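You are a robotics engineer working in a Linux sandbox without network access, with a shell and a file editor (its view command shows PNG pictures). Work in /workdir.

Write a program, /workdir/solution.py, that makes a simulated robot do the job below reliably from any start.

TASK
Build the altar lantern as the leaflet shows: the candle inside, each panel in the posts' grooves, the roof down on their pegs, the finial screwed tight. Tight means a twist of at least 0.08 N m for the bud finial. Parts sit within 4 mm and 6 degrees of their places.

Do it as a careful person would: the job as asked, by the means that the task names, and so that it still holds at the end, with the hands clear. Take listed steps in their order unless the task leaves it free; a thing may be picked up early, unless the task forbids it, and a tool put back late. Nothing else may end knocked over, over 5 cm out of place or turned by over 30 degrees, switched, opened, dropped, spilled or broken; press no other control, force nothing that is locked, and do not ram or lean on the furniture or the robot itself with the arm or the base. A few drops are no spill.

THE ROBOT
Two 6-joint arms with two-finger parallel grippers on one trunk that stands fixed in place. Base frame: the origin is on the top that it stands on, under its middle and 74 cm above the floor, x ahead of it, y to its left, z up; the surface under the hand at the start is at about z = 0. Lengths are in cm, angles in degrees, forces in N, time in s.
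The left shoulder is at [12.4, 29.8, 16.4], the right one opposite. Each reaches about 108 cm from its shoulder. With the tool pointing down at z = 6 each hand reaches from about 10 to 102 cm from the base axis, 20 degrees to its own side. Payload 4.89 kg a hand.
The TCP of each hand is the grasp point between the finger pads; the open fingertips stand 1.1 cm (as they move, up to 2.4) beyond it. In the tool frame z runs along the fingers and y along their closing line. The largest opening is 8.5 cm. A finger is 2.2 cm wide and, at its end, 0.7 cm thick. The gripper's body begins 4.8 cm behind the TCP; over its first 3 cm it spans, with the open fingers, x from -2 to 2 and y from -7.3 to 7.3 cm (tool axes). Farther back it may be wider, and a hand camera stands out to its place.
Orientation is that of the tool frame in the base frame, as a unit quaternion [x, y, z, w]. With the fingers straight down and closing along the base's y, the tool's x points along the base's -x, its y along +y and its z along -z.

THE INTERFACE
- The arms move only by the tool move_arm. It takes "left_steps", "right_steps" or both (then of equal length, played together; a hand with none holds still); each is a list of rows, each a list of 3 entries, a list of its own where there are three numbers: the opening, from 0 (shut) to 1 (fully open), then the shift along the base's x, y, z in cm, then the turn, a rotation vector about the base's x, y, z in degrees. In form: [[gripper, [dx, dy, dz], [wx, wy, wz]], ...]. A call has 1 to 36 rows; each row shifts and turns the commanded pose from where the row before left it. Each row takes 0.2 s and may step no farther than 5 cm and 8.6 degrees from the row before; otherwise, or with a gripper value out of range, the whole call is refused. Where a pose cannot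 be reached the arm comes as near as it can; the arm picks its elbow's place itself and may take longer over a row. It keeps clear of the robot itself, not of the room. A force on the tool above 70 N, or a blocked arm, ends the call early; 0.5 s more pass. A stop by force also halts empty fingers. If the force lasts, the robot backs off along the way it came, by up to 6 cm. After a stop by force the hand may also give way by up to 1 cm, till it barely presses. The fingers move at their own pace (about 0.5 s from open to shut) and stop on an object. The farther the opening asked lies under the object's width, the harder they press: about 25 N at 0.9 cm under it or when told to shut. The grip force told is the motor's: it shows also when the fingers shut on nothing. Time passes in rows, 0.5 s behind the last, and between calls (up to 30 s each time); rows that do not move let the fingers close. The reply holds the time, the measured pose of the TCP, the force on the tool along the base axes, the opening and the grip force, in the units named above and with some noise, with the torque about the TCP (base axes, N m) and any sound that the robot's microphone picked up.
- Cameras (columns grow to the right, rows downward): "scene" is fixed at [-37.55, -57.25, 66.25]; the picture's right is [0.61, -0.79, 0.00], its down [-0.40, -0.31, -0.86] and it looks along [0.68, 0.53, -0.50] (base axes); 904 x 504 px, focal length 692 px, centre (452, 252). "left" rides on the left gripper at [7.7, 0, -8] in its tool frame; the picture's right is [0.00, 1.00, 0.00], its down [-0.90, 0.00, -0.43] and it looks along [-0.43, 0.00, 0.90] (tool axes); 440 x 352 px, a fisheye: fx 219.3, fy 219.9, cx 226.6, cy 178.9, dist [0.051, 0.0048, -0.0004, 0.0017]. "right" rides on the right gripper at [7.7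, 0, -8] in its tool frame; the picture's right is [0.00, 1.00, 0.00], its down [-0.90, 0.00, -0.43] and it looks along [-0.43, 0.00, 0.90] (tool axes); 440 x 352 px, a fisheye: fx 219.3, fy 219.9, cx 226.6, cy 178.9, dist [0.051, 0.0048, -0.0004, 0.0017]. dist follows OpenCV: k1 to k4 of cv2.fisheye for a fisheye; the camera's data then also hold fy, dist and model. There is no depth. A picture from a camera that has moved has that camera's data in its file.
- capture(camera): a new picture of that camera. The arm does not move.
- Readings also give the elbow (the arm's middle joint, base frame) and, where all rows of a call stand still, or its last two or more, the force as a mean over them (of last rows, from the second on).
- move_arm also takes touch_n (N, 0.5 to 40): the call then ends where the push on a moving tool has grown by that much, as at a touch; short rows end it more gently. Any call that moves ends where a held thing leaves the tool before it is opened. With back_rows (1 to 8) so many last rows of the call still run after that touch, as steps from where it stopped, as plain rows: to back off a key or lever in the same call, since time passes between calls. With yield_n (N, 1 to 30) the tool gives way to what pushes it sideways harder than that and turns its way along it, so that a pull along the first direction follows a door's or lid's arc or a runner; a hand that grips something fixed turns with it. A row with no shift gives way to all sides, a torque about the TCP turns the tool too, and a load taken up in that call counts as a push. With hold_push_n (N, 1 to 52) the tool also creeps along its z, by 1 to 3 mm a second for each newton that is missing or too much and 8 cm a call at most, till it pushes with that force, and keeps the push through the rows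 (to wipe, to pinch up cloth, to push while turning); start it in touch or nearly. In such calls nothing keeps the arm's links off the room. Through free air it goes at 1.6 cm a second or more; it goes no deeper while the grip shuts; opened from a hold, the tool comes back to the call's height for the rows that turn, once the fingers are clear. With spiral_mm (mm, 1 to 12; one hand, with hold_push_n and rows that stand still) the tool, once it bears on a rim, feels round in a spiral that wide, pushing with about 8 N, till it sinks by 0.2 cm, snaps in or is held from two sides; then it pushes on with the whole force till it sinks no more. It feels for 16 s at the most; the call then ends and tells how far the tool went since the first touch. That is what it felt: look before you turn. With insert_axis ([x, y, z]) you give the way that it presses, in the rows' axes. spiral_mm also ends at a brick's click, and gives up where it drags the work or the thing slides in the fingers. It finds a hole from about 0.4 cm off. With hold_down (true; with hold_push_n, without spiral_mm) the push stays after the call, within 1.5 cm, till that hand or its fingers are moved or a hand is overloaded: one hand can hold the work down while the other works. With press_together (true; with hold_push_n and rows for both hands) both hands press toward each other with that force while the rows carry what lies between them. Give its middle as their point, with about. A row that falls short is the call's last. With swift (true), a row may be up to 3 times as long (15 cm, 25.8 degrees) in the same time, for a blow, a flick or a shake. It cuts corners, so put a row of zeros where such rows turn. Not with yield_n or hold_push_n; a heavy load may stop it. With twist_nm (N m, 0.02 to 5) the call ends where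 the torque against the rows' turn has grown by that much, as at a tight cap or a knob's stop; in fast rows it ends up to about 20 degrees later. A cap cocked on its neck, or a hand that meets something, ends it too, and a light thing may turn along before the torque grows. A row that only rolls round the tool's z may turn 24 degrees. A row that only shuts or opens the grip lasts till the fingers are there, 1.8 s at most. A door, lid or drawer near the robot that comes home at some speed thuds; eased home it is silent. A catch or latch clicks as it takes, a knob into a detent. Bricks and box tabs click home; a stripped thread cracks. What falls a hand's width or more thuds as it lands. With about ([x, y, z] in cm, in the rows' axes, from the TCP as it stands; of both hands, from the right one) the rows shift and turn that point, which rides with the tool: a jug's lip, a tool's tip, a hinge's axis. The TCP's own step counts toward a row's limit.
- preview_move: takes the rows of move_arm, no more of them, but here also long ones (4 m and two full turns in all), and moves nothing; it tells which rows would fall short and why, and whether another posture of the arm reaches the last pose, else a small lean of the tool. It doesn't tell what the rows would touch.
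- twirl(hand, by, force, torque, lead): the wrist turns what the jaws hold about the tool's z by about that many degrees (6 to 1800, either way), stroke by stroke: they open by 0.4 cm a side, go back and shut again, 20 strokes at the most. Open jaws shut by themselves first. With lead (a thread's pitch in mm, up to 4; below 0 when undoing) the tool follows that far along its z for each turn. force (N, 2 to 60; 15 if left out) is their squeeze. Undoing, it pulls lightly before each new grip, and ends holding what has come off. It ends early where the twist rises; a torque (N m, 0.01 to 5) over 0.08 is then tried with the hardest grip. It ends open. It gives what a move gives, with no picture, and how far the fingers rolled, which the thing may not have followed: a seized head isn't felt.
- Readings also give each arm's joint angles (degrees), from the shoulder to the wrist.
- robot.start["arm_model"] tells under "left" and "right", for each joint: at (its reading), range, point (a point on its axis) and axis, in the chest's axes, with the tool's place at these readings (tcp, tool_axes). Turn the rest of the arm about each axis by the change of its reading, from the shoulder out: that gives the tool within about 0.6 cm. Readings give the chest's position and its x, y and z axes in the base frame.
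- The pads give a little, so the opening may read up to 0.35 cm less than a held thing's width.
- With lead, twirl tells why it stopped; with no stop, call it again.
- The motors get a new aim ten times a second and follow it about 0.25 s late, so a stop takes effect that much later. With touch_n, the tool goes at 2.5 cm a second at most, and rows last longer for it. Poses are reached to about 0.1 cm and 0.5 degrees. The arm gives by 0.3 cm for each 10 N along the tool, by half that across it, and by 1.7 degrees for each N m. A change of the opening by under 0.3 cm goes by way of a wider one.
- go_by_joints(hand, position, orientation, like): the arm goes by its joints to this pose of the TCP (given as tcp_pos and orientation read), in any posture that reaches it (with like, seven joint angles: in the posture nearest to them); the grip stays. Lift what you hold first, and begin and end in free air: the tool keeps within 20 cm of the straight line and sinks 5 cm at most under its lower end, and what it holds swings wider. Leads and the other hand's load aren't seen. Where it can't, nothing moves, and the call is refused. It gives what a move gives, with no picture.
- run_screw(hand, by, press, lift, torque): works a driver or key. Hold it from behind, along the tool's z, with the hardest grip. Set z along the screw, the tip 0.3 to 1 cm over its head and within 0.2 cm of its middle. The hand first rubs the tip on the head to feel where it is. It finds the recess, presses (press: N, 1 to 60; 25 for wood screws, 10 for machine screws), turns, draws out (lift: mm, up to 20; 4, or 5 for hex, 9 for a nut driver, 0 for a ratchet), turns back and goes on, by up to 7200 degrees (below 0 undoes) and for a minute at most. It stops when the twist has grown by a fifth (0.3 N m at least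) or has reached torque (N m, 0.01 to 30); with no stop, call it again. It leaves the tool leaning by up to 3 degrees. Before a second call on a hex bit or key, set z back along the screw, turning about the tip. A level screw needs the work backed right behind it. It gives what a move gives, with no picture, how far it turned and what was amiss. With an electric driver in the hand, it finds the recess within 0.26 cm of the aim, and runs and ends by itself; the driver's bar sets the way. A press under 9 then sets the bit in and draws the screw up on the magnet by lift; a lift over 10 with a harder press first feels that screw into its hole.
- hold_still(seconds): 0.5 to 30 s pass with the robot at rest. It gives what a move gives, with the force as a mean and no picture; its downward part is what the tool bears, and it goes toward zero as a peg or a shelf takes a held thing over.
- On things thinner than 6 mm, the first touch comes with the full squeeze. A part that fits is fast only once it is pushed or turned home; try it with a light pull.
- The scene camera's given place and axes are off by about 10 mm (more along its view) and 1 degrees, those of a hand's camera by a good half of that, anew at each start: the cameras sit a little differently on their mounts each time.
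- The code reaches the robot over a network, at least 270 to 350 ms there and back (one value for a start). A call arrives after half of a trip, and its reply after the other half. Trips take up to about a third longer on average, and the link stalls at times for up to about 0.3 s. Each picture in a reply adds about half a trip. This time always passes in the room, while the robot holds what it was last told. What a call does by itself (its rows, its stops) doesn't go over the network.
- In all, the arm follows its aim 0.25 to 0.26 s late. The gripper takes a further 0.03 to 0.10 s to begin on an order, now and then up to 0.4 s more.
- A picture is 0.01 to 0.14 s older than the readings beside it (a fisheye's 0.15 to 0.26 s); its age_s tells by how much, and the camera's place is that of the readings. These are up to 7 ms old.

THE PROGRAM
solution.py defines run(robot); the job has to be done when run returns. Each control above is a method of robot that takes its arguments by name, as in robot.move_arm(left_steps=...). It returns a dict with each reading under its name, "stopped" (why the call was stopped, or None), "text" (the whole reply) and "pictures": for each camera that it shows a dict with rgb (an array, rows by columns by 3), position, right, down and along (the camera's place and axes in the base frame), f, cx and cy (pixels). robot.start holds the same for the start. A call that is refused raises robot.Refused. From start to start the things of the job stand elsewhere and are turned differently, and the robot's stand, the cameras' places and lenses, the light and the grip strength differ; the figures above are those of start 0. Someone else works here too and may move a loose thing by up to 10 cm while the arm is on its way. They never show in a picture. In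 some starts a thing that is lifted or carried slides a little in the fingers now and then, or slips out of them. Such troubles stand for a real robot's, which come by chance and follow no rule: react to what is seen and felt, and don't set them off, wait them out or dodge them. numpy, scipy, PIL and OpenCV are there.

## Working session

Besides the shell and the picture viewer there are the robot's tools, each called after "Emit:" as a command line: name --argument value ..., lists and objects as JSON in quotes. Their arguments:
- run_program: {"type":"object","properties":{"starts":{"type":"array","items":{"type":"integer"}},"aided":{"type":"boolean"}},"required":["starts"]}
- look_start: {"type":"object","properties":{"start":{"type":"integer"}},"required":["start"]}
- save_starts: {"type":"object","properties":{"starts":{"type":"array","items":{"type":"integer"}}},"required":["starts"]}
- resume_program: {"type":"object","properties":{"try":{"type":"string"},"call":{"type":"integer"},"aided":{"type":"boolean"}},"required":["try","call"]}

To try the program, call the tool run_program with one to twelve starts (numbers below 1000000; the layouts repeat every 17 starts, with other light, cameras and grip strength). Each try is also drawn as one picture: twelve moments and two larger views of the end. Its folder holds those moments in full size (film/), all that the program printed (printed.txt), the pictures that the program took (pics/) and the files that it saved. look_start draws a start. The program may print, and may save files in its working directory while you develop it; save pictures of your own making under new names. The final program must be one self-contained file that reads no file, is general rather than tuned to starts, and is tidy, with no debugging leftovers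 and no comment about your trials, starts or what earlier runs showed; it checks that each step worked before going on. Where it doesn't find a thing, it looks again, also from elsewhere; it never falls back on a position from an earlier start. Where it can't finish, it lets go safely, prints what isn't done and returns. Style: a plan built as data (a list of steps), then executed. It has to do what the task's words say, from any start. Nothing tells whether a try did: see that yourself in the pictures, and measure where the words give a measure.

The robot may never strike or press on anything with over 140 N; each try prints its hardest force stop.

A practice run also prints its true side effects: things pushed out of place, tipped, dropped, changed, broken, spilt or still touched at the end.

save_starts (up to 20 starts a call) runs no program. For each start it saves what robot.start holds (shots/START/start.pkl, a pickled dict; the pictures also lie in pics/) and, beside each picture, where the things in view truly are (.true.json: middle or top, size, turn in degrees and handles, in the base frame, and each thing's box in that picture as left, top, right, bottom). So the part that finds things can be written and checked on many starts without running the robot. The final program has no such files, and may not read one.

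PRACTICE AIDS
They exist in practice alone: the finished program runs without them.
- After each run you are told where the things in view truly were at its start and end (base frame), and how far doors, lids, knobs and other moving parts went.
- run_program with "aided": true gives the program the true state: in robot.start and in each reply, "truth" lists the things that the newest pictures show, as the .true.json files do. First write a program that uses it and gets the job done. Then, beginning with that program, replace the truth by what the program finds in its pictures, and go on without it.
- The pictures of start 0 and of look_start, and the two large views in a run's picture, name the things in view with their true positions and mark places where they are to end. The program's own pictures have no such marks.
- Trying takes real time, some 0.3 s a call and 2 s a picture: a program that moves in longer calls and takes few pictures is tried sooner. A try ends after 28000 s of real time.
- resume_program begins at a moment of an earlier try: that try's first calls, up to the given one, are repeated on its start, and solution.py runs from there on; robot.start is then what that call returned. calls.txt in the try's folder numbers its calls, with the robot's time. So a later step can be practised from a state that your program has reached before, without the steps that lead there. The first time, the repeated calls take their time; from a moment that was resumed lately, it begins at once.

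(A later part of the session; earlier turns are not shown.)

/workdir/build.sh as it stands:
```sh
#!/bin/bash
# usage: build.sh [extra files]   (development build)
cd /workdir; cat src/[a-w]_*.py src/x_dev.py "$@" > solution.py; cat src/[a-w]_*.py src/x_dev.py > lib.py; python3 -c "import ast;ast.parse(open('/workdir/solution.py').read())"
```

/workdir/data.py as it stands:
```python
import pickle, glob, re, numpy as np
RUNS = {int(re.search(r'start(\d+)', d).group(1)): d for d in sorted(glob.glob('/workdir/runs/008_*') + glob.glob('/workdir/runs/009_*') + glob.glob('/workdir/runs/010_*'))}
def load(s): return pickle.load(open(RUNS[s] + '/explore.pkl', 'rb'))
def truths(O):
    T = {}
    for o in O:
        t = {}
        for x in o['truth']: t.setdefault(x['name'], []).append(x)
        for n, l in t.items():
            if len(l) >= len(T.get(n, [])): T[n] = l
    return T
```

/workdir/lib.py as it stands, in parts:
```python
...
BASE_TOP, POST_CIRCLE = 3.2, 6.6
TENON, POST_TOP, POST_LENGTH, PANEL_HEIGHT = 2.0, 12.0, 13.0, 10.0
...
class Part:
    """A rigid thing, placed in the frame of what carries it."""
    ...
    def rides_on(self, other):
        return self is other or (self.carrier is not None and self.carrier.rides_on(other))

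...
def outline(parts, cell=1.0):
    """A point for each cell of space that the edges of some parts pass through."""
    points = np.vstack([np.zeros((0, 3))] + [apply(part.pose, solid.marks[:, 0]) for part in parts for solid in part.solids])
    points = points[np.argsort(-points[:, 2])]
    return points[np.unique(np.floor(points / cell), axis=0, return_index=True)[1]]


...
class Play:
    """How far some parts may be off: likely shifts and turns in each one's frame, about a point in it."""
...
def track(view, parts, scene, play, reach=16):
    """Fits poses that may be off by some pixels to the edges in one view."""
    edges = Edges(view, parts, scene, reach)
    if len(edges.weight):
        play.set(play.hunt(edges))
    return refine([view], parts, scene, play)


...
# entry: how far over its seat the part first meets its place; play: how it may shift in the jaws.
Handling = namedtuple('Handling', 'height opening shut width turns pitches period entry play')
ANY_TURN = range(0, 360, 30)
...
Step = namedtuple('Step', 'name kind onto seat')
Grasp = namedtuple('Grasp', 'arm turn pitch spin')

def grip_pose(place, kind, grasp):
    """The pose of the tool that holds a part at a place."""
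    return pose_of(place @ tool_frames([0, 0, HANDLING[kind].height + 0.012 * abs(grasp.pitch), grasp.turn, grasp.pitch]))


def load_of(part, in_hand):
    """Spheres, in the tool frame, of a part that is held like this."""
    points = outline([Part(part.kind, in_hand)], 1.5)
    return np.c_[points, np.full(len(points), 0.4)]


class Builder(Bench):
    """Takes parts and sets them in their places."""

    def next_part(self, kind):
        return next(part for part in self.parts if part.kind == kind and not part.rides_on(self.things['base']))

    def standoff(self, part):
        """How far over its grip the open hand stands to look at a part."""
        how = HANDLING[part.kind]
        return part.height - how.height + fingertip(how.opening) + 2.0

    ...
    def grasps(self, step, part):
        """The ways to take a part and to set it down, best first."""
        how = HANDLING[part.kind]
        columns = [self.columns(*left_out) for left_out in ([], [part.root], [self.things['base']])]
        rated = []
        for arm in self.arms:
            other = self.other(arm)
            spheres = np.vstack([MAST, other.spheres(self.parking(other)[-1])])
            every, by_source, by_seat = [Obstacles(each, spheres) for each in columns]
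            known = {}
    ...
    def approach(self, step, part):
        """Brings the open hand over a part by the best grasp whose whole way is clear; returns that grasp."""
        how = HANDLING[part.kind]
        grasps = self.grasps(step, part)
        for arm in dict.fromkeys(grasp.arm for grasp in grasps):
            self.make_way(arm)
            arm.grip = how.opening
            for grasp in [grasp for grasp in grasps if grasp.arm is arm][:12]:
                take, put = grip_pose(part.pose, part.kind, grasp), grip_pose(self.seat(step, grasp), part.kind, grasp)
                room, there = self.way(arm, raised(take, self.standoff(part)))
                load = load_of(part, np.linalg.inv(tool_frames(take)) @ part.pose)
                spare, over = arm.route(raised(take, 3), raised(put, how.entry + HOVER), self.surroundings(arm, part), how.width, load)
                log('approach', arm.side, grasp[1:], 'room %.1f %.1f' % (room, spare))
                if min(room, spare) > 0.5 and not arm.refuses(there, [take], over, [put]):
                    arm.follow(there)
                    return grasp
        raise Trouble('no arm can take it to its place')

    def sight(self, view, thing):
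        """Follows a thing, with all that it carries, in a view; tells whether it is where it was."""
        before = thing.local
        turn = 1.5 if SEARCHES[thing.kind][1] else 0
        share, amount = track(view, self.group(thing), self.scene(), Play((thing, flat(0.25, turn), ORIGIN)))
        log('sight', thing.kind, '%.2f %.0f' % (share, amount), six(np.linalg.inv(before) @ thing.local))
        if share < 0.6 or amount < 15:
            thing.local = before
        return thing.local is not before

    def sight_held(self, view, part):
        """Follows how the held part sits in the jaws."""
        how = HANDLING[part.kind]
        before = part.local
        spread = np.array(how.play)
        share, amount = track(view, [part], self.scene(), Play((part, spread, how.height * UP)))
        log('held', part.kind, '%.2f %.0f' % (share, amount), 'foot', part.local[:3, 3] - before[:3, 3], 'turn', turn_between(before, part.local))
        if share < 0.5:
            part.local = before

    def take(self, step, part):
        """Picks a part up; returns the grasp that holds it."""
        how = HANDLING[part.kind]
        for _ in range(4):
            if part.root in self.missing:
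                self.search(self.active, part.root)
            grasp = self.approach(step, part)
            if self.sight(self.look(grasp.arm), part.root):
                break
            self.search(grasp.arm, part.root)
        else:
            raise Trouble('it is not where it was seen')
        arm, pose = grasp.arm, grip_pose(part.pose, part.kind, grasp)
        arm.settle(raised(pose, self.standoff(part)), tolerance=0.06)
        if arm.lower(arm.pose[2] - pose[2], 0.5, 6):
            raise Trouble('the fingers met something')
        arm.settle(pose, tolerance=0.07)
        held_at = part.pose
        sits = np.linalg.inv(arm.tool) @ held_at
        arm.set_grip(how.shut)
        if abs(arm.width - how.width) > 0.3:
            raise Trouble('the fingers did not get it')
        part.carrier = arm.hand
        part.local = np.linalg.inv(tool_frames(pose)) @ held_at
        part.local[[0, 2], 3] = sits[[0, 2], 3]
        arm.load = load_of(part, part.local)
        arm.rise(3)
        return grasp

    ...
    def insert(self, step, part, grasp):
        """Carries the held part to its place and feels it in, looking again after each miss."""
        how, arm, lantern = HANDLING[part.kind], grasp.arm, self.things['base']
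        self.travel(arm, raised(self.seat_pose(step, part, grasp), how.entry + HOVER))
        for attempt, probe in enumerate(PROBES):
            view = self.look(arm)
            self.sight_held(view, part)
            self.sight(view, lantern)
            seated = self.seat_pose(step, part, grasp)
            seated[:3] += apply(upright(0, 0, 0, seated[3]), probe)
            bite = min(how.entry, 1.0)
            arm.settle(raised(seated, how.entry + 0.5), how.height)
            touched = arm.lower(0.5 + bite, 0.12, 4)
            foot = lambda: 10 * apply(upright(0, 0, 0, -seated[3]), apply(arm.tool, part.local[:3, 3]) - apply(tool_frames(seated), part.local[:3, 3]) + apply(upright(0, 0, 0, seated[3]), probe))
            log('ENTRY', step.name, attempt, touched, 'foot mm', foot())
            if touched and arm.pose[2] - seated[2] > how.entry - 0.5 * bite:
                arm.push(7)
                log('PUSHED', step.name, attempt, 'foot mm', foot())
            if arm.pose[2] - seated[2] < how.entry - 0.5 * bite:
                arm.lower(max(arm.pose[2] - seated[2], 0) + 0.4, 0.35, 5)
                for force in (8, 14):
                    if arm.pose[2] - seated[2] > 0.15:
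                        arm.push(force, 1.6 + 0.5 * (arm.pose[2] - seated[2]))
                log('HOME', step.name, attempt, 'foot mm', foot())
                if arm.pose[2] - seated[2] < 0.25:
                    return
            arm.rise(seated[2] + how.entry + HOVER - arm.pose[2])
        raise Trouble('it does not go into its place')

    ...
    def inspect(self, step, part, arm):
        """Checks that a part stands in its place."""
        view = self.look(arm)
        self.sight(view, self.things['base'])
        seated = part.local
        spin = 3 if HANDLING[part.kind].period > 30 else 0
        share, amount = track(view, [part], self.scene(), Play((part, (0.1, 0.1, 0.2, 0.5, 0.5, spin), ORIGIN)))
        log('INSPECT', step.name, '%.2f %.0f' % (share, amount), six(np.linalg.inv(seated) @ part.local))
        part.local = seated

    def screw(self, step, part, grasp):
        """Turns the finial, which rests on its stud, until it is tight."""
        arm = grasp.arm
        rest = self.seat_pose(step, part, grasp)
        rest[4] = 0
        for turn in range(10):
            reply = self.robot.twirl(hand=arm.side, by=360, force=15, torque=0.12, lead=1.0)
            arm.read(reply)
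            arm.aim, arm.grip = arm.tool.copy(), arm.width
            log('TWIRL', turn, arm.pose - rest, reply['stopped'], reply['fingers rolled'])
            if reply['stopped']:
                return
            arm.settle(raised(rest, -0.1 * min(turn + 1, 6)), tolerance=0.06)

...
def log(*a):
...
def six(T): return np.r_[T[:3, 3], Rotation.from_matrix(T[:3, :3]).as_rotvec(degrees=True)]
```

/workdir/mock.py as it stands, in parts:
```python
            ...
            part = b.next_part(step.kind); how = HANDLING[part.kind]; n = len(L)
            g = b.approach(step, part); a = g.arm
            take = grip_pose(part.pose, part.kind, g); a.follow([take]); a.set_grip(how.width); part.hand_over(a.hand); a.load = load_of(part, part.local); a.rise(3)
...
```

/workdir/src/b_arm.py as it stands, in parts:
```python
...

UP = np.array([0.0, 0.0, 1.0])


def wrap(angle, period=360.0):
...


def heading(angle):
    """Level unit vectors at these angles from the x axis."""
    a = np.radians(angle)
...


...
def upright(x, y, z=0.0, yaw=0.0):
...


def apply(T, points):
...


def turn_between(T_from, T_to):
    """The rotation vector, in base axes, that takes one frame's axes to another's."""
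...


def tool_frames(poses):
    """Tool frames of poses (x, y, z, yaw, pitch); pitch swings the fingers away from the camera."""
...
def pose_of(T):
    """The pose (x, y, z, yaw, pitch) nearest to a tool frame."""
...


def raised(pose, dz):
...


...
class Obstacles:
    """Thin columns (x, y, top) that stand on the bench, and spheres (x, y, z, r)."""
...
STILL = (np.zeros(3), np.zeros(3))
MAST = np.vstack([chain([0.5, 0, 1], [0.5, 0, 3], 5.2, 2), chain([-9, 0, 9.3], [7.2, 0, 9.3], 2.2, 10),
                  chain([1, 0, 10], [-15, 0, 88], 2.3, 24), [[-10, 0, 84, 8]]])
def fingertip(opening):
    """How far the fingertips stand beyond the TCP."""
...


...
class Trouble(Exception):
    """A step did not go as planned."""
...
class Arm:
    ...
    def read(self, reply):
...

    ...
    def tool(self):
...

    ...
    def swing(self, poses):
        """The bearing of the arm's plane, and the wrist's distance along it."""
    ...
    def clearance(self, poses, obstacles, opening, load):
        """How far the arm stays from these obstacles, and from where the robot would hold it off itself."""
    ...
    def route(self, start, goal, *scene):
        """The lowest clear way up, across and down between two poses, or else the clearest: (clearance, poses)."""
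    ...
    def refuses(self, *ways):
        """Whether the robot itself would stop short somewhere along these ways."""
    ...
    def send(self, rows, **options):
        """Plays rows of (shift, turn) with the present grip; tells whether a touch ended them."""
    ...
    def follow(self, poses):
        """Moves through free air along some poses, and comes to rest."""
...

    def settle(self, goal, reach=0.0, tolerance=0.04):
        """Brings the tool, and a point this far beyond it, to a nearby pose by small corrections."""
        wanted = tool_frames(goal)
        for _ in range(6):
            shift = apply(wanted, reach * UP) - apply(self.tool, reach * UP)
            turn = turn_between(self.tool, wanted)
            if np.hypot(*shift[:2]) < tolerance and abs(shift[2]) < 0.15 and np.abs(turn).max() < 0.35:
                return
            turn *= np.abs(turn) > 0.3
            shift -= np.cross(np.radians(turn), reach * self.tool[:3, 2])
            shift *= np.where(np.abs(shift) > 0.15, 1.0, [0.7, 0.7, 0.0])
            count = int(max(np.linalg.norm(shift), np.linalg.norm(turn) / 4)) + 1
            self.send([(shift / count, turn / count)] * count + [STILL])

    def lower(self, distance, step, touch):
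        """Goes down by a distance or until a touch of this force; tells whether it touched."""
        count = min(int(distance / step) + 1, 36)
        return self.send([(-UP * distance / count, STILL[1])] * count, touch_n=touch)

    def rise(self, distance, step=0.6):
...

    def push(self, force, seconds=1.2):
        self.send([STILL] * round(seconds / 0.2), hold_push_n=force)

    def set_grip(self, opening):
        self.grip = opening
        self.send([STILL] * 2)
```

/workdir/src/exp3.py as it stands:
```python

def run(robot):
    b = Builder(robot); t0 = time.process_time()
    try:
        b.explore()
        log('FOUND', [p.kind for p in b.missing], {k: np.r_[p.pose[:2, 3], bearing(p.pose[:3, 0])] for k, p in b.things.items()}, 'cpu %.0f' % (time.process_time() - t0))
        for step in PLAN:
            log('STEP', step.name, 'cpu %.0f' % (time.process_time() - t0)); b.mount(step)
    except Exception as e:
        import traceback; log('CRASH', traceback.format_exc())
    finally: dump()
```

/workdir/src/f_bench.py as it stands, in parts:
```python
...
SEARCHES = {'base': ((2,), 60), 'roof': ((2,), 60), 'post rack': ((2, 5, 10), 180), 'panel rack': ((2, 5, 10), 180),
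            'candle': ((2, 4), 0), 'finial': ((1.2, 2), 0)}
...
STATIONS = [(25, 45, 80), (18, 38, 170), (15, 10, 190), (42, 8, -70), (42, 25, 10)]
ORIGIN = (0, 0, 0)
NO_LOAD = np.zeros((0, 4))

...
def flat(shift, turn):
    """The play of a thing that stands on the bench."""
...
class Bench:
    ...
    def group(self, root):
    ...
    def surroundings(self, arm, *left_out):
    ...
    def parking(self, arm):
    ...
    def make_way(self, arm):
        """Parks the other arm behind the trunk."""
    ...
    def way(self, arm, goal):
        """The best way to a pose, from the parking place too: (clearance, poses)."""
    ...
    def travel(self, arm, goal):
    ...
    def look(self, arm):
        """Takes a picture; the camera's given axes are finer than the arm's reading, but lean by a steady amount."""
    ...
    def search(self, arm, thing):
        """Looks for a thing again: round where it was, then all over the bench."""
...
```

```bash
cd /workdir; python3 - <<'EOF'
p='src/b_arm.py'; s=open(p).read()
old=s[s.index("    def settle(self"):s.index("    def lower(self")]
new='''    def glide(self, goal, point=ORIGIN, tolerance=0.04):
        """Sinks to a nearby pose in short stages, each of which mends what the last one missed at a point of the tool."""
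        wanted = tool_frames(goal)
        for stages in range(6, 0, -1):
            shift, turn = apply(wanted, point) - apply(self.tool, point), turn_between(self.tool, wanted)
            turn *= np.abs(turn) > [0.55, 0.55, 0.3]
            if np.hypot(*shift[:2]) < tolerance and not turn.any() and shift[2] < 0.1:
                return
            shift -= np.cross(np.radians(turn), self.tool[:3, :3] @ point)
            shift *= np.where(np.abs(shift) > 0.15, 1.0, 0.8)
            shift[2] /= stages if shift[2] < 0 else 1
            count = int(max(np.linalg.norm(shift), np.linalg.norm(turn) / 4)) + 1
            self.send([(shift / count, turn / count)] * count + [STILL])

'''
s=s.replace(old,new)
old=s[s.index("    def push(self"):s.index("    def set_grip")]
new='''    def push(self, force, rows, twist=0.0, point=ORIGIN):
        """Presses down for some rows, first twisting about the upright line through a point of the tool."""
        turn = twist / 2 * UP
        shift = np.cross(self.tool[:3, :3] @ point, np.radians(turn))
        self.send([(shift, turn)] * 2 + [STILL] * (rows - 2), hold_push_n=force, insert_axis=[0, 0, -1])

'''
s=s.replace(old,new)
s=s.replace("UP = np.array([0.0, 0.0, 1.0])\n","ORIGIN, UP = np.zeros(3), np.array([0.0, 0.0, 1.0])\n")
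open(p,'w').write(s)
p='src/f_bench.py'; s=open(p).read()
s=s.replace("ORIGIN = (0, 0, 0)\n","")
open(p,'w').write(s)
EOF
cat > src/g_build.py <<'EOF'


# ---------------------------------------------------------------- handling the parts

# height: of the TCP over the part's foot; opening, shut, width: of the jaws before, asked and when holding;
# turns, pitches: of the tool about the part, best first; period: the turn after which the part fits its place again;
# twists: what eases it past the rim of its place; play: how it may shift in the jaws.
Handling = namedtuple('Handling', 'height opening shut width turns pitches period twists play')
ANY_TURN = range(0, 360, 30)
HANDLING = {
    'candle': Handling(3.6, 6.0, 2.9, 3.75, ANY_TURN, (0, 20), 30, (), (0.1, 0.02, 0.15, 0, 1.0, 0)),
    'post': Handling(11.5, 3.4, 1.0, 2.0, (0, 10, -10, 180), (0, 15), 360, (2, -4, 6, -8), (0.05, 0.02, 0.15, 0.1, 1.0, 4.0)),
    'panel': Handling(9.2, 1.7, 0.0, 0.5, (0, 180), (0, 15), 180, (), (0.05, 0.02, 0.15, 0.1, 1.0, 0.2)),
    'roof': Handling(5.95, 5.0, 2.2, 3.4, ANY_TURN, (0,), 60, (1.5, -3), (0.1, 0.02, 0.1, 0.1, 1.0, 2.0)),
    'finial': Handling(2.75, 4.6, 1.8, 2.65, ANY_TURN, (0, 20), 30, (), (0.1, 0.02, 0.15, 0, 1.0, 0)),
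}
HOVER, RACK_DEPTH = 1.6, 1.9
PROBES = [ORIGIN] * 2 + [radius * heading(angle + 450 * radius) for radius in (0.1, 0.2) for angle in (0, 180, 90, 270)]
THREAD_PITCH, THREAD_TURNS, TIGHT = 0.1, 6, 0.12

# A seat is a place on something (None: the bench), and how far over it the part first meets its rim.
Seat = namedtuple('Seat', 'onto local entry')
Grasp = namedtuple('Grasp', 'arm turn pitch spin')
Step = namedtuple('Step', 'name action kind onto local entry')


def place_of(seat, spin=0):
    return (np.eye(4) if seat.onto is None else seat.onto.pose) @ seat.local @ upright(0, 0, 0, spin)


def grip_pose(place, kind, grasp):
    """The pose of the tool that holds a part at a place."""
    return pose_of(place @ tool_frames([0, 0, HANDLING[kind].height + 0.012 * abs(grasp.pitch), grasp.turn, grasp.pitch]))


def standoff(part):
    """How far over its grip the open hand stands to look at a part."""
    how = HANDLING[part.kind]
    return part.height - how.height + fingertip(how.opening) + 2.0


def load_of(part, in_hand):
    """Spheres, in the tool frame, of a part that is held like this."""
    points = outline([Part(part.kind, in_hand)], 1.5)
    return np.c_[points, np.full(len(points), 0.4)]


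class Builder(Bench):
    """Takes parts and sets them in their places."""

    def grasps(self, part, seat):
        """The ways to take a part and to set it down, best first."""
        how = HANDLING[part.kind]
        columns = [self.columns(*left_out) for left_out in ([], [part.root], [self.things['base']])]
        rated = []
        for arm in self.arms:
            other = self.other(arm)
            spheres = np.vstack([MAST, other.spheres(self.parking(other)[-1])])
            every, by_source, by_seat = [Obstacles(each, spheres) for each in columns]
            known = {}

            def room(pose, near):
                key = (near, *np.round(tool_frames(pose), 3).ravel())
                if key not in known:
                    known[key] = min(arm.clearance(pose, near, how.opening, NO_LOAD),
                                     arm.clearance(raised(pose, 14), every, how.opening, NO_LOAD), 3.0)
                return known[key]

            for turn, pitch, spin in itertools.product(how.turns, how.pitches, range(0, 360, how.period)):
                grasp = Grasp(arm, turn, pitch, spin)
                take, put = grip_pose(part.pose, part.kind, grasp), grip_pose(place_of(seat, spin), part.kind, grasp)
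                least = min(room(take, by_source), room(put, by_seat))
                if least > 0.3:
                    rolls = np.array([wrap(pose[3] - arm.swing(pose)[0]) for pose in (take, put)])
                    awkward = abs(pitch) / 10 + (how.turns.index(turn) * 0.6 if part.kind == 'post' else 0)
                    cost = (np.abs(rolls).sum() + np.ptp(rolls)) / 600 + 1.5 * (arm is not self.active) + awkward
                    rated.append((cost - least, least, grasp))
        rated.sort(key=lambda entry: entry[0])
        log('grasps', [(g.arm.side[0], *g[1:], round(float(least), 1)) for _, least, g in rated[:3]], len(rated))
        return [grasp for _, _, grasp in rated]

    def approach(self, part, seat):
        """Brings the open hand over a part by the best grasp whose whole way is clear; returns that grasp."""
        how = HANDLING[part.kind]
        grasps = self.grasps(part, seat)
        for arm in dict.fromkeys(grasp.arm for grasp in grasps):
            self.make_way(arm)
            arm.grip = how.opening
            for grasp in [grasp for grasp in grasps if grasp.arm is arm][:12]:
                take, put = grip_pose(part.pose, part.kind, grasp), grip_pose(place_of(seat, grasp.spin), part.kind, grasp)
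                room, there = self.way(arm, raised(take, standoff(part)))
                load = load_of(part, np.linalg.inv(tool_frames(take)) @ part.pose)
                spare, over = arm.route(raised(take, 3), raised(put, seat.entry + HOVER), self.surroundings(arm, part), how.width, load)
                log('approach', arm.side, grasp[1:], 'room %.1f %.1f' % (room, spare))
                if min(room, spare) > 0.5 and not arm.refuses(there, [take], over, [put]):
                    arm.follow(there)
                    return grasp
        raise Trouble('no arm can take it to its place')

    def sight(self, view, thing):
        """Follows a thing, with all that it carries, in a view; tells False if the view shows it gone."""
        before = thing.local
        turn = 1.5 if SEARCHES[thing.kind][1] else 0
        share, amount = track(view, self.group(thing), self.scene(), Play((thing, flat(0.25, turn), ORIGIN)))
        log('sight', thing.kind, '%.2f %.0f' % (share, amount), six(np.linalg.inv(before) @ thing.local))
        if share < 0.55 or amount < 15:
            thing.local = before
        return share >= 0.55 or amount < 15

    def sight_held(self, view, part):
        """Follows how the held part sits in the jaws."""
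        how = HANDLING[part.kind]
        before = part.local
        share, amount = track(view, [part], self.scene(), Play((part, how.play, how.height * UP)))
        log('held', part.kind, '%.2f %.0f' % (share, amount), 'foot', part.local[:3, 3] - before[:3, 3], 'turn', turn_between(before, part.local))
        if share < 0.5:
            part.local = before

    def reach_down(self, part, grasp):
        """Lowers the open hand round the part that it stands over; returns the pose aimed at."""
        arm, pose = grasp.arm, grip_pose(part.pose, part.kind, grasp)
        arm.glide(raised(pose, standoff(part) - 1.2), tolerance=0.06)
        if arm.lower(arm.pose[2] - pose[2] - 0.6, 0.5, 6):
            raise Trouble('the fingers met something')
        arm.glide(pose, tolerance=0.06)
        if arm.pose[2] - pose[2] > 0.1:
            arm.lower(arm.pose[2] - pose[2], 0.3, 6)
        return pose

    def take(self, part, seat):
        """Picks a part up in a way that suits a seat; returns the grasp that holds it."""
        how = HANDLING[part.kind]
        for _ in range(4):
            if part.root in self.missing:
                self.search(self.active, part.root)
            grasp = self.approach(part, seat)
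            if self.sight(self.look(grasp.arm), part.root):
                break
            self.search(grasp.arm, part.root)
        else:
            raise Trouble('it is not where it was seen')
        arm, pose = grasp.arm, self.reach_down(part, grasp)
        sits = np.linalg.inv(arm.tool) @ part.pose
        arm.set_grip(how.shut)
        if abs(arm.width - how.width) > 0.3:
            raise Trouble('the fingers did not get it')
        part.carrier, part.local = arm.hand, np.linalg.inv(tool_frames(pose)) @ part.pose
        part.local[[0, 2], 3] = sits[[0, 2], 3]
        arm.load = load_of(part, part.local)
        arm.rise(3)
        return grasp

    def seat_pose(self, part, seat, grasp):
        """The pose of the tool that puts the held part's foot on a seat."""
        place = place_of(seat, grasp.spin)
        pose = pose_of(place @ np.linalg.inv(part.local))
        pose[:3] = place[:3, 3] - tool_frames(pose)[:3, :3] @ part.local[:3, 3]
        return pose

    def feel_in(self, arm, part, seated, entry):
        """Lowers the held part past the rim of its place and presses it home; tells whether it got there."""
        foot, rim = part.local[:3, 3], max(entry - 0.45, 0.25)

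        def height():
            return arm.pose[2] - seated[2]

        off = lambda: 10 * apply(upright(0, 0, 0, -seated[3]), apply(arm.tool, foot) - apply(tool_frames(seated), foot))
        arm.glide(raised(seated, entry + 0.4), foot)
        touched = arm.lower(height() - rim + 0.4, 0.12, 4)
        log('ENTRY', touched, 'foot mm', off())
        for twist in (0, *HANDLING[part.kind].twists):
            if height() > rim:
                arm.push(7, 5, twist, foot)
                log('PUSHED', twist, 'foot mm', off())
        if height() > rim:
            return False
        touched = arm.lower(height() + 0.5, 0.35, 5)
        for force in (8, 14):
            if height() > 0.15:
                arm.push(force, 8 + int(2.5 * height()))
        log('HOME', touched, 'foot mm', off())
        return touched and abs(height()) < 0.25

    def insert(self, part, seat, grasp):
        """Carries the held part to a seat and feels it in, looking again after each miss."""
        arm = grasp.arm
        self.travel(arm, raised(self.seat_pose(part, seat, grasp), seat.entry + HOVER))
        for probe in PROBES:
            view = self.look(arm)
            self.sight_held(view, part)
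            if seat.onto and not self.sight(view, seat.onto):
                self.search(arm, seat.onto.root)
                self.travel(arm, raised(self.seat_pose(part, seat, grasp), seat.entry + HOVER))
                continue
            seated = self.seat_pose(part, seat, grasp)
            seated[:3] += apply(upright(0, 0, 0, seated[3]), probe)
            log('PROBE', part.kind, 10 * probe)
            if self.feel_in(arm, part, seated, seat.entry):
                return
            arm.rise(seated[2] + seat.entry + HOVER - arm.pose[2])
        raise Trouble('it does not go into its place')

    def release(self, part, seat, grasp):
        arm = grasp.arm
        arm.set_grip(HANDLING[part.kind].opening)
        part.carrier, part.local = seat.onto, seat.local @ upright(0, 0, 0, grasp.spin)
        arm.load = NO_LOAD
        arm.rise(standoff(part), 1.0)

    def inspect(self, part, arm):
        """Checks that a part stands in its place."""
        view = self.look(arm)
        self.sight(view, self.things['base'])
        seated = part.local
        spin = 3 if HANDLING[part.kind].period > 30 else 0
        share, amount = track(view, [part], self.scene(), Play((part, (0.1, 0.1, 0.2, 0.5, 0.5, spin), ORIGIN)))
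        log('INSPECT', part.kind, '%.2f %.0f' % (share, amount), six(np.linalg.inv(seated) @ part.local))
        part.local = seated

    def mount(self, step):
        """Sets the next part of a kind in its place."""
        part = next(part for part in self.parts if part.kind == step.kind and not part.rides_on(self.things['base']))
        seat = Seat(self.things[step.onto], step.local, step.entry)
        grasp = self.take(part, seat)
        self.insert(part, seat, grasp)
        self.release(part, seat, grasp)
        self.inspect(part, grasp.arm)

    def approach_upright(self, part):
        """Brings the open hand over a part so that the wrist has most room to roll; returns that grasp."""
        how = HANDLING[part.kind]
        rolls = np.linspace(-110, 110, 12)[:, None] * [0, 0, 0, 1, 0]
        for arm in (self.active, self.other(self.active)):
            self.make_way(arm)
            arm.grip = how.opening
            scene = self.surroundings(arm, part.root), how.opening, NO_LOAD
            grasps = [Grasp(arm, turn, 0, 0) for turn in range(0, 360, 15)]
            rooms = [arm.clearance(grip_pose(part.pose, part.kind, grasp) + rolls, *scene) for grasp in grasps]
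            grasp = grasps[np.argmax(rooms)]
            pose = grip_pose(part.pose, part.kind, grasp)
            room, there = self.way(arm, raised(pose, standoff(part)))
            log('upright', arm.side, grasp[1:], 'room %.1f %.1f' % (room, max(rooms)))
            if min(room, max(rooms)) > 0.5 and not arm.refuses(there, [pose]):
                arm.follow(there)
                return grasp
        raise Trouble('no arm has room to turn it')

    def screw(self, step):
        """Turns the part that rests on its stud until it is tight."""
        part = self.things[step.kind]
        grasp = self.approach_upright(part)
        arm = grasp.arm
        self.sight(self.look(arm), part.carrier)
        pose = self.reach_down(part, grasp)
        turns = 0
        for _ in range(2 * THREAD_TURNS):
            reply = self.robot.twirl(hand=arm.side, by=360, force=15, torque=TIGHT, lead=10 * THREAD_PITCH)
            arm.read(reply)
            arm.aim, arm.grip = arm.tool.copy(), arm.width
            turns += reply['fingers rolled'] / 360
            log('TWIRL', turns, arm.pose - pose, reply['stopped'], reply['text'][-200:])
            if reply['stopped']:
                break
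            arm.glide([*pose[:2], pose[2] - THREAD_PITCH * min(turns, THREAD_TURNS), arm.pose[3], 0], tolerance=0.06)
        self.release(part, Seat(part.carrier, step.local, 0), grasp)
        self.inspect(part, arm)
EOF
cat > src/h_plan.py <<'EOF'


# ---------------------------------------------------------------- the plan

PANEL_CIRCLE = POST_CIRCLE * np.cos(np.radians(30))
PLAN = [
    Step('candle', Builder.mount, 'candle', 'base', upright(0, 0, BASE_TOP), 0.6),
    *[Step(f'post {n + 1}', Builder.mount, 'post', 'base',
           upright(0, 0, 0, 60 * n) @ upright(POST_CIRCLE, 0, BASE_TOP - TENON), TENON) for n in range(6)],
    *[Step(f'panel {n + 1}', Builder.mount, 'panel', 'base',
           upright(0, 0, 0, 60 * n + 30) @ upright(PANEL_CIRCLE, 0, BASE_TOP, 90), PANEL_HEIGHT) for n in range(6)],
    Step('roof', Builder.mount, 'roof', 'base', upright(0, 0, 13.25), 1.0),
    Step('finial on its stud', Builder.mount, 'finial', 'roof', upright(0, 0, 5.85), 0.45),
    Step('finial tight', Builder.screw, 'finial', 'roof', upright(0, 0, 5.25), 0),
]
EOF
sed -i 's/b.mount(step)/step.action(b, step)/' src/exp3.py; ./build.sh src/exp3.py; grep -n "fingers rolled" -r runs/01[3-6]*/log.txt runs/01[3-6]*/printed.txt | head -3 | cut -c1-400; cat mock.py
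```

```text
runs/015_start174/log.txt:37:FINIAL twirl 77.9 [ 39.57 -23.73   3.42 -60.01  -0.06] [-0.9  0.6 -0.1] 4.08 None ['fingers rolled: 360.0', 'strokes: 4'] ['stopped', 'text', 't', 'chest position', 'chest axes', 'head pan, tilt', 'fingers rolled', 'strokes', 'truth', 'pictures']
runs/015_start174/log.txt:39:FINIAL twirl 105.6 [ 39.65 -23.5    3.33 -60.42  -0.38] [ 0.4  0.6 -0.1] 4.08 None ['fingers rolled: 360.0', 'strokes: 4'] ['stopped', 'text', 't', 'chest position', 'chest axes', 'head pan, tilt', 'fingers rolled', 'strokes', 'truth', 'pictures']
runs/015_start174/log.txt:41:FINIAL twirl 133.9 [ 39.65 -23.46   3.28 -60.82  -0.78] [ 0.3 -0.6 -0.2] 4.08 None ['fingers rolled: 360.0', 'strokes: 4'] ['stopped', 'text', 't', 'chest position', 'chest axes', 'head pan, tilt', 'fingers rolled', 'strokes', 'truth', 'pictures']
# planning only: exact arms, true places, clutter from the old survey pictures
import lib, pickle, sys, time, os
from lib import *
from data import *
L = []
lib.log = lambda *a: L.append(' '.join(map(str, a))); lib.trace = lambda *a: None
def truthparts(T):
    P = {}
    for k, n in (('base', 'lantern base'), ('candle', 'battery candle'), ('roof', 'lantern roof'), ('finial', 'bud finial')):
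        t = T[n][0]; P[k] = upright(*t['centre'][:2], 0, t['yaw'])
    for k, n in (('post', 'lantern post'), ('panel', 'pierced panel')):
        P[k + ' rack'] = upright(*np.mean([t['centre'] for t in T[n]], 0)[:2], 0, np.mean([t['yaw'] for t in T[n]]))
    return P
class Mock:
    def __init__(s, r):
        s.start = dict(r, arm_model={'left': {'point': [[6, 42, 0]]}, 'right': {'point': [[6, -42, 0]]}}, stopped=None, text=''); s.now = dict(s.start); s.rows = 0
    def move_arm(s, **kw):
        k = 'left' if 'left_steps' in kw else 'right'
        p = np.array(s.now[k + '_tcp_pos'], float); R = Rotation.from_quat(s.now[k + '_orientation'])
        for g, d, w in kw[k + '_steps']: p += d; R = Rotation.from_rotvec(w, degrees=True) * R; s.rows += 1
        s.now = dict(s.now, **{k + '_tcp_pos': p, k + '_orientation': R.as_quat(), k + '_width': g * 8.5}); return s.now
    def preview_move(s, **kw): return s.now
def views(s, b):
    O = load(s); cal = pickle.load(open('cal.pkl', 'rb'))[s]; V = []
    for o in O:
        k = o['side']; m = Mock(dict(o['other'], **o['reply'])); arms = {q: Arm(m, q) for q in ('left', 'right')}; a = arms[k]; oth = arms['left' if k == 'right' else 'right']
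        root, mid, _, _ = a.shape(a.pose, 8, NO_LOAD)
        V.append(View(o['pic'], a.tool, Part('m', cal[k], solids=[]), a.width, np.vstack([MAST, root[0], mid[0, :-8], oth.spheres(oth.pose)])))
    return V
def setup(s):
    O = load(s); b = Builder(Mock(dict(O[0]['other'], **O[0]['reply'])))
    for k, T in truthparts(truths(O)).items(): b.things[k].local = T
    b.missing = []
    f = f'/tmp/clutter{s}.npy'
    if not os.path.exists(f): b.map_clutter(views(s, b)); np.save(f, b.clutter)
    b.clutter = np.load(f); return b
if __name__ == '__main__':
  for s in map(int, sys.argv[1:]):
    b = setup(s); t0 = time.time(); out = []; L.clear()
    try:
        R, Lf = b.arms; b.make_way(R); b.travel(R, R.in_plane(10, 40, 40)); b.make_way(Lf); b.travel(Lf, Lf.in_plane(-10, 40, 40))
        for step in PLAN:
            part = b.next_part(step.kind); how = HANDLING[part.kind]; n = len(L)
            g = b.approach(step, part); a = g.arm
            take = grip_pose(part.pose, part.kind, g); a.follow([take]); a.set_grip(how.width); part.hand_over(a.hand); a.load = load_of(part, part.local); a.rise(3)
            b.travel(a, raised(b.seat_pose(step, part, g), how.entry + HOVER)); a.follow([b.seat_pose(step, part, g)]); b.release(step, part, g)
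            least = [l for l in L[n:] if l.startswith('grasps')][0].split(')')[0].split(', ')[-1]
            out.append(f"{step.kind[:2]}:{a.side[0].upper()}{g.turn if step.kind == 'post' and g.turn else ''}{'p' if g.pitch else ''}({least}{'*' * (sum(l.startswith('approach') for l in L[n:]) - 1)})")
    except Trouble as e: out.append(f'TROUBLE {e} ' + ' / '.join(L[-1:]))
    print(s % 17, 'wall', b.clutter[b.clutter[:, 2] > 80, 0].min(), ' '.join(out), '%.0fs' % (time.time() - t0), flush=True)
```

```bash
cd /workdir; grep -h "twirl" runs/016_start208/log.txt | cut -c1-330 | tail -3; grep -n "fingers rolled" src/exp2.py | cut -c1-200
```

```text
FINIAL twirl 754.5 [ 37.97  -1.19   3.23 -59.96   0.37] [-0.3 -0.8  0. ] 4.05 None ['fingers rolled: 360.0', 'strokes: 4'] ['stopped', 'text', 't', 'chest position', 'chest axes', 'fingers rolled', 'strokes', 'truth', 'pictures']
FINIAL twirl 782.5 [ 38.01  -1.24   3.2  -59.96   1.04] [ 0.2  0.3 -0.6] 4.05 None ['fingers rolled: 360.0', 'strokes: 4'] ['stopped', 'text', 't', 'chest position', 'chest axes', 'fingers rolled', 'strokes', 'truth', 'pictures']
FINIAL twirl 824.0 [ 38.03  -1.2    3.1  -60.47  -0.53] [-0.3  1.   0.4] 4.09 the twist at the wrist rose to the torque asked for ['fingers rolled: 313.0', 'strokes: 5', 'stopped: the twist at the wrist rose to the torque asked for'] ['stopped', 'text', 't', 'chest position', 'chest axes', 'fingers rolled', 'strokes', 'truth', '
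```

Emit:
run_program --starts '[34,35,37,39,40,41]' --aided true

```text
start 34: the program ran to its end; ended at 1122 s after 458 calls; force stops 0; side effects: none; picture: runs/019_start34/film.png
truly, at the start (base frame, cm): lantern base middle [14.9, -9.1, 2.0], turned -95.0 degrees; battery candle middle [10.8, 10.6, 3.1], turned -156.0 degrees; lantern post middle [17.9, 18.2, 7.0], turned 0.0 degrees; pierced panel middle [32.4, 29.3, 5.4], turned 2.0 degrees; lantern post middle [22.5, 18.2, 7.0], turned 0.0 degrees; pierced panel middle [32.5, 26.3, 5.4], turned 2.0 degrees; lantern post middle [17.9, 13.7, 7.0], turned 0.0 degrees; pierced panel middle [32.7, 23.3, 5.4], turned 2.0 degrees; lantern post middle [22.5, 13.7, 7.0], turned 0.0 degrees; pierced panel middle [32.8, 20.3, 5.4], turned 2.0 degrees; lantern post middle [17.9, 9.2, 7.0], turned 0.0 degrees; pierced panel middle [32.9, 17.3, 5.4], turned 2.0 degrees; lantern post middle [22.5, 9.2, 7.0], turned 0.0 degrees; pierced panel middle [33.0, 14.3, 5.4], turned 2.0 degrees; lantern roof middle [27.1, -31.6, 3.2], turned -78.0 degrees; bud finial middle [32.6, -4.1, 2.1], turned 143.0 degrees
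truly, at the end (base frame, cm): lantern base middle [14.9, -9.1, 2.0], turned -95.0 degrees; lantern post middle [14.3, -15.7, 7.8], turned -95.0 degrees; pierced panel middle [11.6, -13.8, 8.2], turned -35.0 degrees; pierced panel middle [9.2, -8.6, 8.2], turned -95.0 degrees; lantern post middle [8.9, -11.9, 7.8], turned -155.0 degrees; lantern post middle [9.4, -5.3, 7.8], turned 145.0 degrees; lantern roof middle [14.8, -9.1, 16.5], turned -95.0 degrees; bud finial middle [14.8, -9.1, 20.6], turned 138.0 degrees; post block middle [20.1, 13.8, 1.2], turned -91.0 degrees; panel block middle [32.8, 22.1, 1.1], turned -87.0 degrees

start 35: the program ran to its end; ended at 1033 s after 415 calls; force stops 0; side effects: none; picture: runs/019_start35/film.png
truly, at the start (base frame, cm): lantern base middle [30.3, -14.9, 2.0], turned -180.0 degrees; battery candle middle [12.6, -24.7, 3.1], turned -28.0 degrees; lantern post middle [7.7, 16.8, 7.0], turned 13.0 degrees; pierced panel middle [31.7, 25.5, 5.4], turned -12.0 degrees; lantern post middle [12.2, 17.9, 7.0], turned 13.0 degrees; pierced panel middle [31.1, 22.5, 5.4], turned -12.0 degrees; lantern post middle [8.8, 12.4, 7.0], turned 13.0 degrees; pierced panel middle [30.4, 19.6, 5.4], turned -12.0 degrees; lantern post middle [13.2, 13.5, 7.0], turned 13.0 degrees; pierced panel middle [29.8, 16.7, 5.4], turned -12.0 degrees; lantern post middle [9.8, 8.1, 7.0], turned 13.0 degrees; pierced panel middle [29.2, 13.7, 5.4], turned -12.0 degrees; lantern post middle [14.3, 9.1, 7.0], turned 13.0 degrees; pierced panel middle [28.6, 10.8, 5.4], turned -12.0 degrees; lantern roof middle [31.0, -34.6, 3.2], turned 90.0 degrees; bud finial middle [26.9, 1.0, 2.1], turned -39.0 degrees
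truly, at the end (base frame, cm): lantern base middle [30.4, -14.9, 2.0], turned -180.0 degrees; lantern post middle [27.0, -9.2, 7.8], turned 120.0 degrees; pierced panel middle [25.4, -17.8, 8.2], turned -60.0 degrees; lantern post middle [27.1, -20.6, 7.8], turned -120.0 degrees; pierced panel middle [25.4, -12.0, 8.2], turned -119.0 degrees; lantern post middle [23.7, -14.9, 7.8], turned -180.0 degrees; lantern roof middle [30.3, -14.9, 16.5], turned 120.0 degrees; bud finial middle [30.3, -14.9, 20.6], turned -36.0 degrees; lantern leaflet middle [54.0, 1.3, 13.3], turned -84.0 degrees; panel block middle [30.2, 18.4, 1.1], turned -102.0 degrees; post block middle [11.0, 12.9, 1.2], turned -77.0 degrees

start 37: the program ran to its end; ended at 1121 s after 466 calls; force stops 0; side effects: none; picture: runs/019_start37/film.png
truly, at the start (base frame, cm): lantern base middle [37.2, 2.0, 2.0], turned -92.0 degrees; battery candle middle [21.3, 5.9, 3.1], turned -15.0 degrees; lantern post middle [13.9, 24.2, 7.0], turned 16.0 degrees; pierced panel middle [29.6, 29.4, 5.4], turned 23.0 degrees; lantern post middle [18.4, 25.5, 7.0], turned 16.0 degrees; pierced panel middle [30.8, 26.6, 5.4], turned 23.0 degrees; lantern post middle [15.2, 19.9, 7.0], turned 16.0 degrees; pierced panel middle [32.0, 23.8, 5.4], turned 23.0 degrees; lantern post middle [19.6, 21.2, 7.0], turned 16.0 degrees; pierced panel middle [33.2, 21.1, 5.4], turned 23.0 degrees; lantern post middle [16.5, 15.5, 7.0], turned 16.0 degrees; pierced panel middle [34.4, 18.3, 5.4], turned 23.0 degrees; lantern post middle [20.9, 16.8, 7.0], turned 16.0 degrees; pierced panel middle [35.6, 15.6, 5.4], turned 23.0 degrees; lantern roof middle [34.9, -30.3, 3.2], turned -154.0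 degrees; bud finial middle [20.4, -10.7, 2.1], turned 87.0 degrees
truly, at the end (base frame, cm): lantern base middle [37.4, 2.2, 2.0], turned -92.0 degrees; battery candle middle [37.5, 2.2, 6.3], turned -47.0 degrees; lantern post middle [37.7, 8.8, 7.8], turned 88.0 degrees; pierced panel middle [40.1, -2.9, 8.2], turned 28.0 degrees; lantern post middle [37.2, -4.4, 7.8], turned -92.0 degrees; pierced panel middle [34.4, -2.7, 8.2], turned -32.0 degrees; lantern post middle [43.3, 5.3, 7.8], turned 28.0 degrees; pierced panel middle [31.7, 2.4, 8.2], turned 88.0 degrees; lantern post middle [31.6, -0.9, 7.8], turned -152.0 degrees; pierced panel middle [34.7, 7.2, 8.2], turned 28.0 degrees; lantern post middle [43.1, -1.3, 7.8], turned -32.0 degrees; pierced panel middle [40.5, 7.1, 8.2], turned -32.0 degrees; lantern post middle [31.8, 5.7, 7.8], turned 148.0 degrees; pierced panel middle [43.2, 2.0, 8.2], turned 88.0 degrees; lantern roof middle [37.4, 2.2, 16.5], turned -92.0 degrees; bud finial middle [37.4, 2.2, 20.6], turned 86.0 degrees

start 39: the program ran to its end; ended at 1052 s after 417 calls; force stops 0; side effects: none; picture: runs/019_start39/film.png
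truly, at the start (base frame, cm): lantern base middle [23.0, 8.7, 2.0], turned -179.0 degrees; battery candle middle [5.6, -22.2, 3.1], turned -159.0 degrees; lantern post middle [23.5, 35.0, 7.0], turned 0.0 degrees; pierced panel middle [38.4, 29.2, 5.4], turned 0.0 degrees; lantern post middle [28.1, 35.0, 7.0], turned 0.0 degrees; pierced panel middle [38.4, 26.2, 5.4], turned 0.0 degrees; lantern post middle [23.5, 30.5, 7.0], turned 0.0 degrees; pierced panel middle [38.4, 23.2, 5.4], turned 0.0 degrees; lantern post middle [28.1, 30.5, 7.0], turned 0.0 degrees; pierced panel middle [38.4, 20.2, 5.4], turned 0.0 degrees; lantern post middle [23.5, 26.0, 7.0], turned 0.0 degrees; pierced panel middle [38.4, 17.2, 5.4], turned 0.0 degrees; lantern post middle [28.1, 26.0, 7.0], turned 0.0 degrees; pierced panel middle [38.4, 14.2, 5.4], turned 0.0 degrees; lantern roof middle [30.2, -16.0, 3.2], turned -36.0 degrees; bud finial middle [29.1, -32.7, 2.1], turned 146.0 degrees
truly, at the end (base frame, cm): lantern base middle [23.0, 8.7, 2.0], turned -179.0 degrees; lantern post middle [19.6, 14.4, 7.8], turned 121.0 degrees; lantern post middle [26.4, 3.0, 7.8], turned -59.0 degrees; pierced panel middle [23.0, 2.9, 8.2], turned 1.0 degrees; lantern post middle [26.2, 14.5, 7.8], turned 61.0 degrees; pierced panel middle [18.1, 5.8, 8.2], turned 121.0 degrees; lantern post middle [19.8, 2.9, 7.8], turned -119.0 degrees; pierced panel middle [18.0, 11.5, 8.2], turned 60.0 degrees; lantern post middle [29.6, 8.8, 7.8], turned 1.0 degrees; pierced panel middle [22.9, 14.4, 8.2], turned 1.0 degrees; lantern post middle [16.4, 8.6, 7.8], turned -180.0 degrees; pierced panel middle [27.9, 11.6, 8.2], turned -59.0 degrees; lantern roof middle [23.0, 8.7, 16.5], turned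 0.0 degrees; bud finial middle [23.0, 8.7, 20.6], turned 178.0 degrees; panel block middle [38.4, 21.8, 1.1], turned -90.0 degrees; post block middle [25.8, 30.5, 1.2], turned -90.0 degrees

start 40: the program ran to its end; ended at 1121 s after 445 calls; force stops 0; side effects: none; picture: runs/019_start40/film.png
truly, at the start (base frame, cm): lantern base middle [19.9, -6.9, 2.0], turned -177.0 degrees; battery candle middle [19.7, -36.9, 3.1], turned 171.0 degrees; lantern post middle [18.7, 23.8, 7.0], turned -7.0 degrees; pierced panel middle [33.4, 26.7, 5.4], turned -7.0 degrees; lantern post middle [23.3, 23.2, 7.0], turned -7.0 degrees; pierced panel middle [33.0, 23.7, 5.4], turned -7.0 degrees; lantern post middle [18.2, 19.3, 7.0], turned -7.0 degrees; pierced panel middle [32.7, 20.8, 5.4], turned -7.0 degrees; lantern post middle [22.8, 18.8, 7.0], turned -7.0 degrees; pierced panel middle [32.3, 17.8, 5.4], turned -7.0 degrees; lantern post middle [17.7, 14.8, 7.0], turned -7.0 degrees; pierced panel middle [32.0, 14.8, 5.4], turned -7.0 degrees; lantern post middle [22.3, 14.3, 7.0], turned -7.0 degrees; pierced panel middle [31.6, 11.8, 5.4], turned -7.0 degrees; lantern roof middle [32.5, -29.1, 3.2], turned -85.0 degrees; bud finial middle [4.8, -20.0, 2.1], turned -156.0 degrees
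truly, at the end (base frame, cm): lantern base middle [19.9, -7.0, 2.0], turned -177.0 degrees; lantern post middle [16.3, -1.5, 7.8], turned 123.0 degrees; lantern post middle [23.5, -12.6, 7.8], turned -57.0 degrees; pierced panel middle [15.1, -10.2, 8.2], turned -57.0 degrees; lantern post middle [16.9, -12.9, 7.8], turned -117.0 degrees; pierced panel middle [14.8, -4.4, 8.2], turned 63.0 degrees; pierced panel middle [19.6, -1.3, 8.2], turned 3.0 degrees; lantern post middle [13.3, -7.4, 7.8], turned -177.0 degrees; lantern roof middle [19.9, -7.0, 16.5], turned -56.0 degrees; bud finial middle [19.9, -7.0, 20.6], turned -122.0 degrees; post block middle [20.6, 19.1, 1.2], turned -96.0 degrees; panel block middle [32.5, 19.7, 1.1], turned -96.0 degrees; lantern leaflet middle [54.2, 3.6, 13.3], turned -91.0 degrees

start 41: the program ran to its end; ended at 795 s after 339 calls; force stops 0; side effects: lan panel5 is still touched; picture: runs/019_start41/film.png
truly, at the start (base frame, cm): lantern base middle [28.0, -2.4, 2.0], turned -90.0 degrees; battery candle middle [14.7, -5.3, 3.1], turned -162.0 degrees; lantern post middle [18.4, 20.1, 7.0], turned 12.0 degrees; pierced panel middle [35.4, 25.1, 5.4], turned -6.0 degrees; lantern post middle [22.9, 21.0, 7.0], turned 12.0 degrees; pierced panel middle [35.1, 22.1, 5.4], turned -6.0 degrees; lantern post middle [19.3, 15.7, 7.0], turned 12.0 degrees; pierced panel middle [34.8, 19.1, 5.4], turned -6.0 degrees; lantern post middle [23.8, 16.6, 7.0], turned 12.0 degrees; pierced panel middle [34.5, 16.1, 5.4], turned -6.0 degrees; lantern post middle [20.2, 11.2, 7.0], turned 12.0 degrees; pierced panel middle [34.2, 13.1, 5.4], turned -6.0 degrees; lantern post middle [24.7, 12.2, 7.0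], turned 12.0 degrees; pierced panel middle [33.9, 10.2, 5.4], turned -6.0 degrees; lantern roof middle [31.9, -31.6, 3.2], turned -73.0 degrees; bud finial middle [16.1, -20.5, 2.1], turned -35.0 degrees
truly, at the end (base frame, cm): lantern base middle [27.7, -2.0, 2.0], turned -87.0 degrees; battery candle middle [27.7, -2.0, 6.3], turned -130.0 degrees; lantern post middle [27.4, 4.6, 7.8], turned 93.0 degrees; pierced panel middle [35.4, 25.1, 5.4], turned -6.0 degrees; lantern post middle [28.0, -8.6, 7.8], turned -87.0 degrees; pierced panel middle [35.1, 22.2, 5.4], turned -6.0 degrees; lantern post middle [33.1, 1.6, 7.8], turned 33.0 degrees; pierced panel middle [34.8, 19.2, 5.4], turned -6.0 degrees; lantern post middle [22.1, -5.5, 7.8], turned -147.0 degrees; pierced panel middle [34.5, 16.2, 5.4], turned -6.0 degrees; lantern post middle [33.4, -5.0, 7.8], turned -27.0 degrees; pierced panel middle [34.2, 13.2, 5.4], turned -6.0 degrees; lantern post middle [21.8, 1.1, 7.8], turned 152.0 degrees; pierced panel middle [33.1, -1.7, 18.1], turned -87.0 degrees; lantern roof middle [31.9, -31.6, 3.2], turned -73.0 degrees; bud finial middle [16.1, -20.5, 2.1], turned -35.0 degrees
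```

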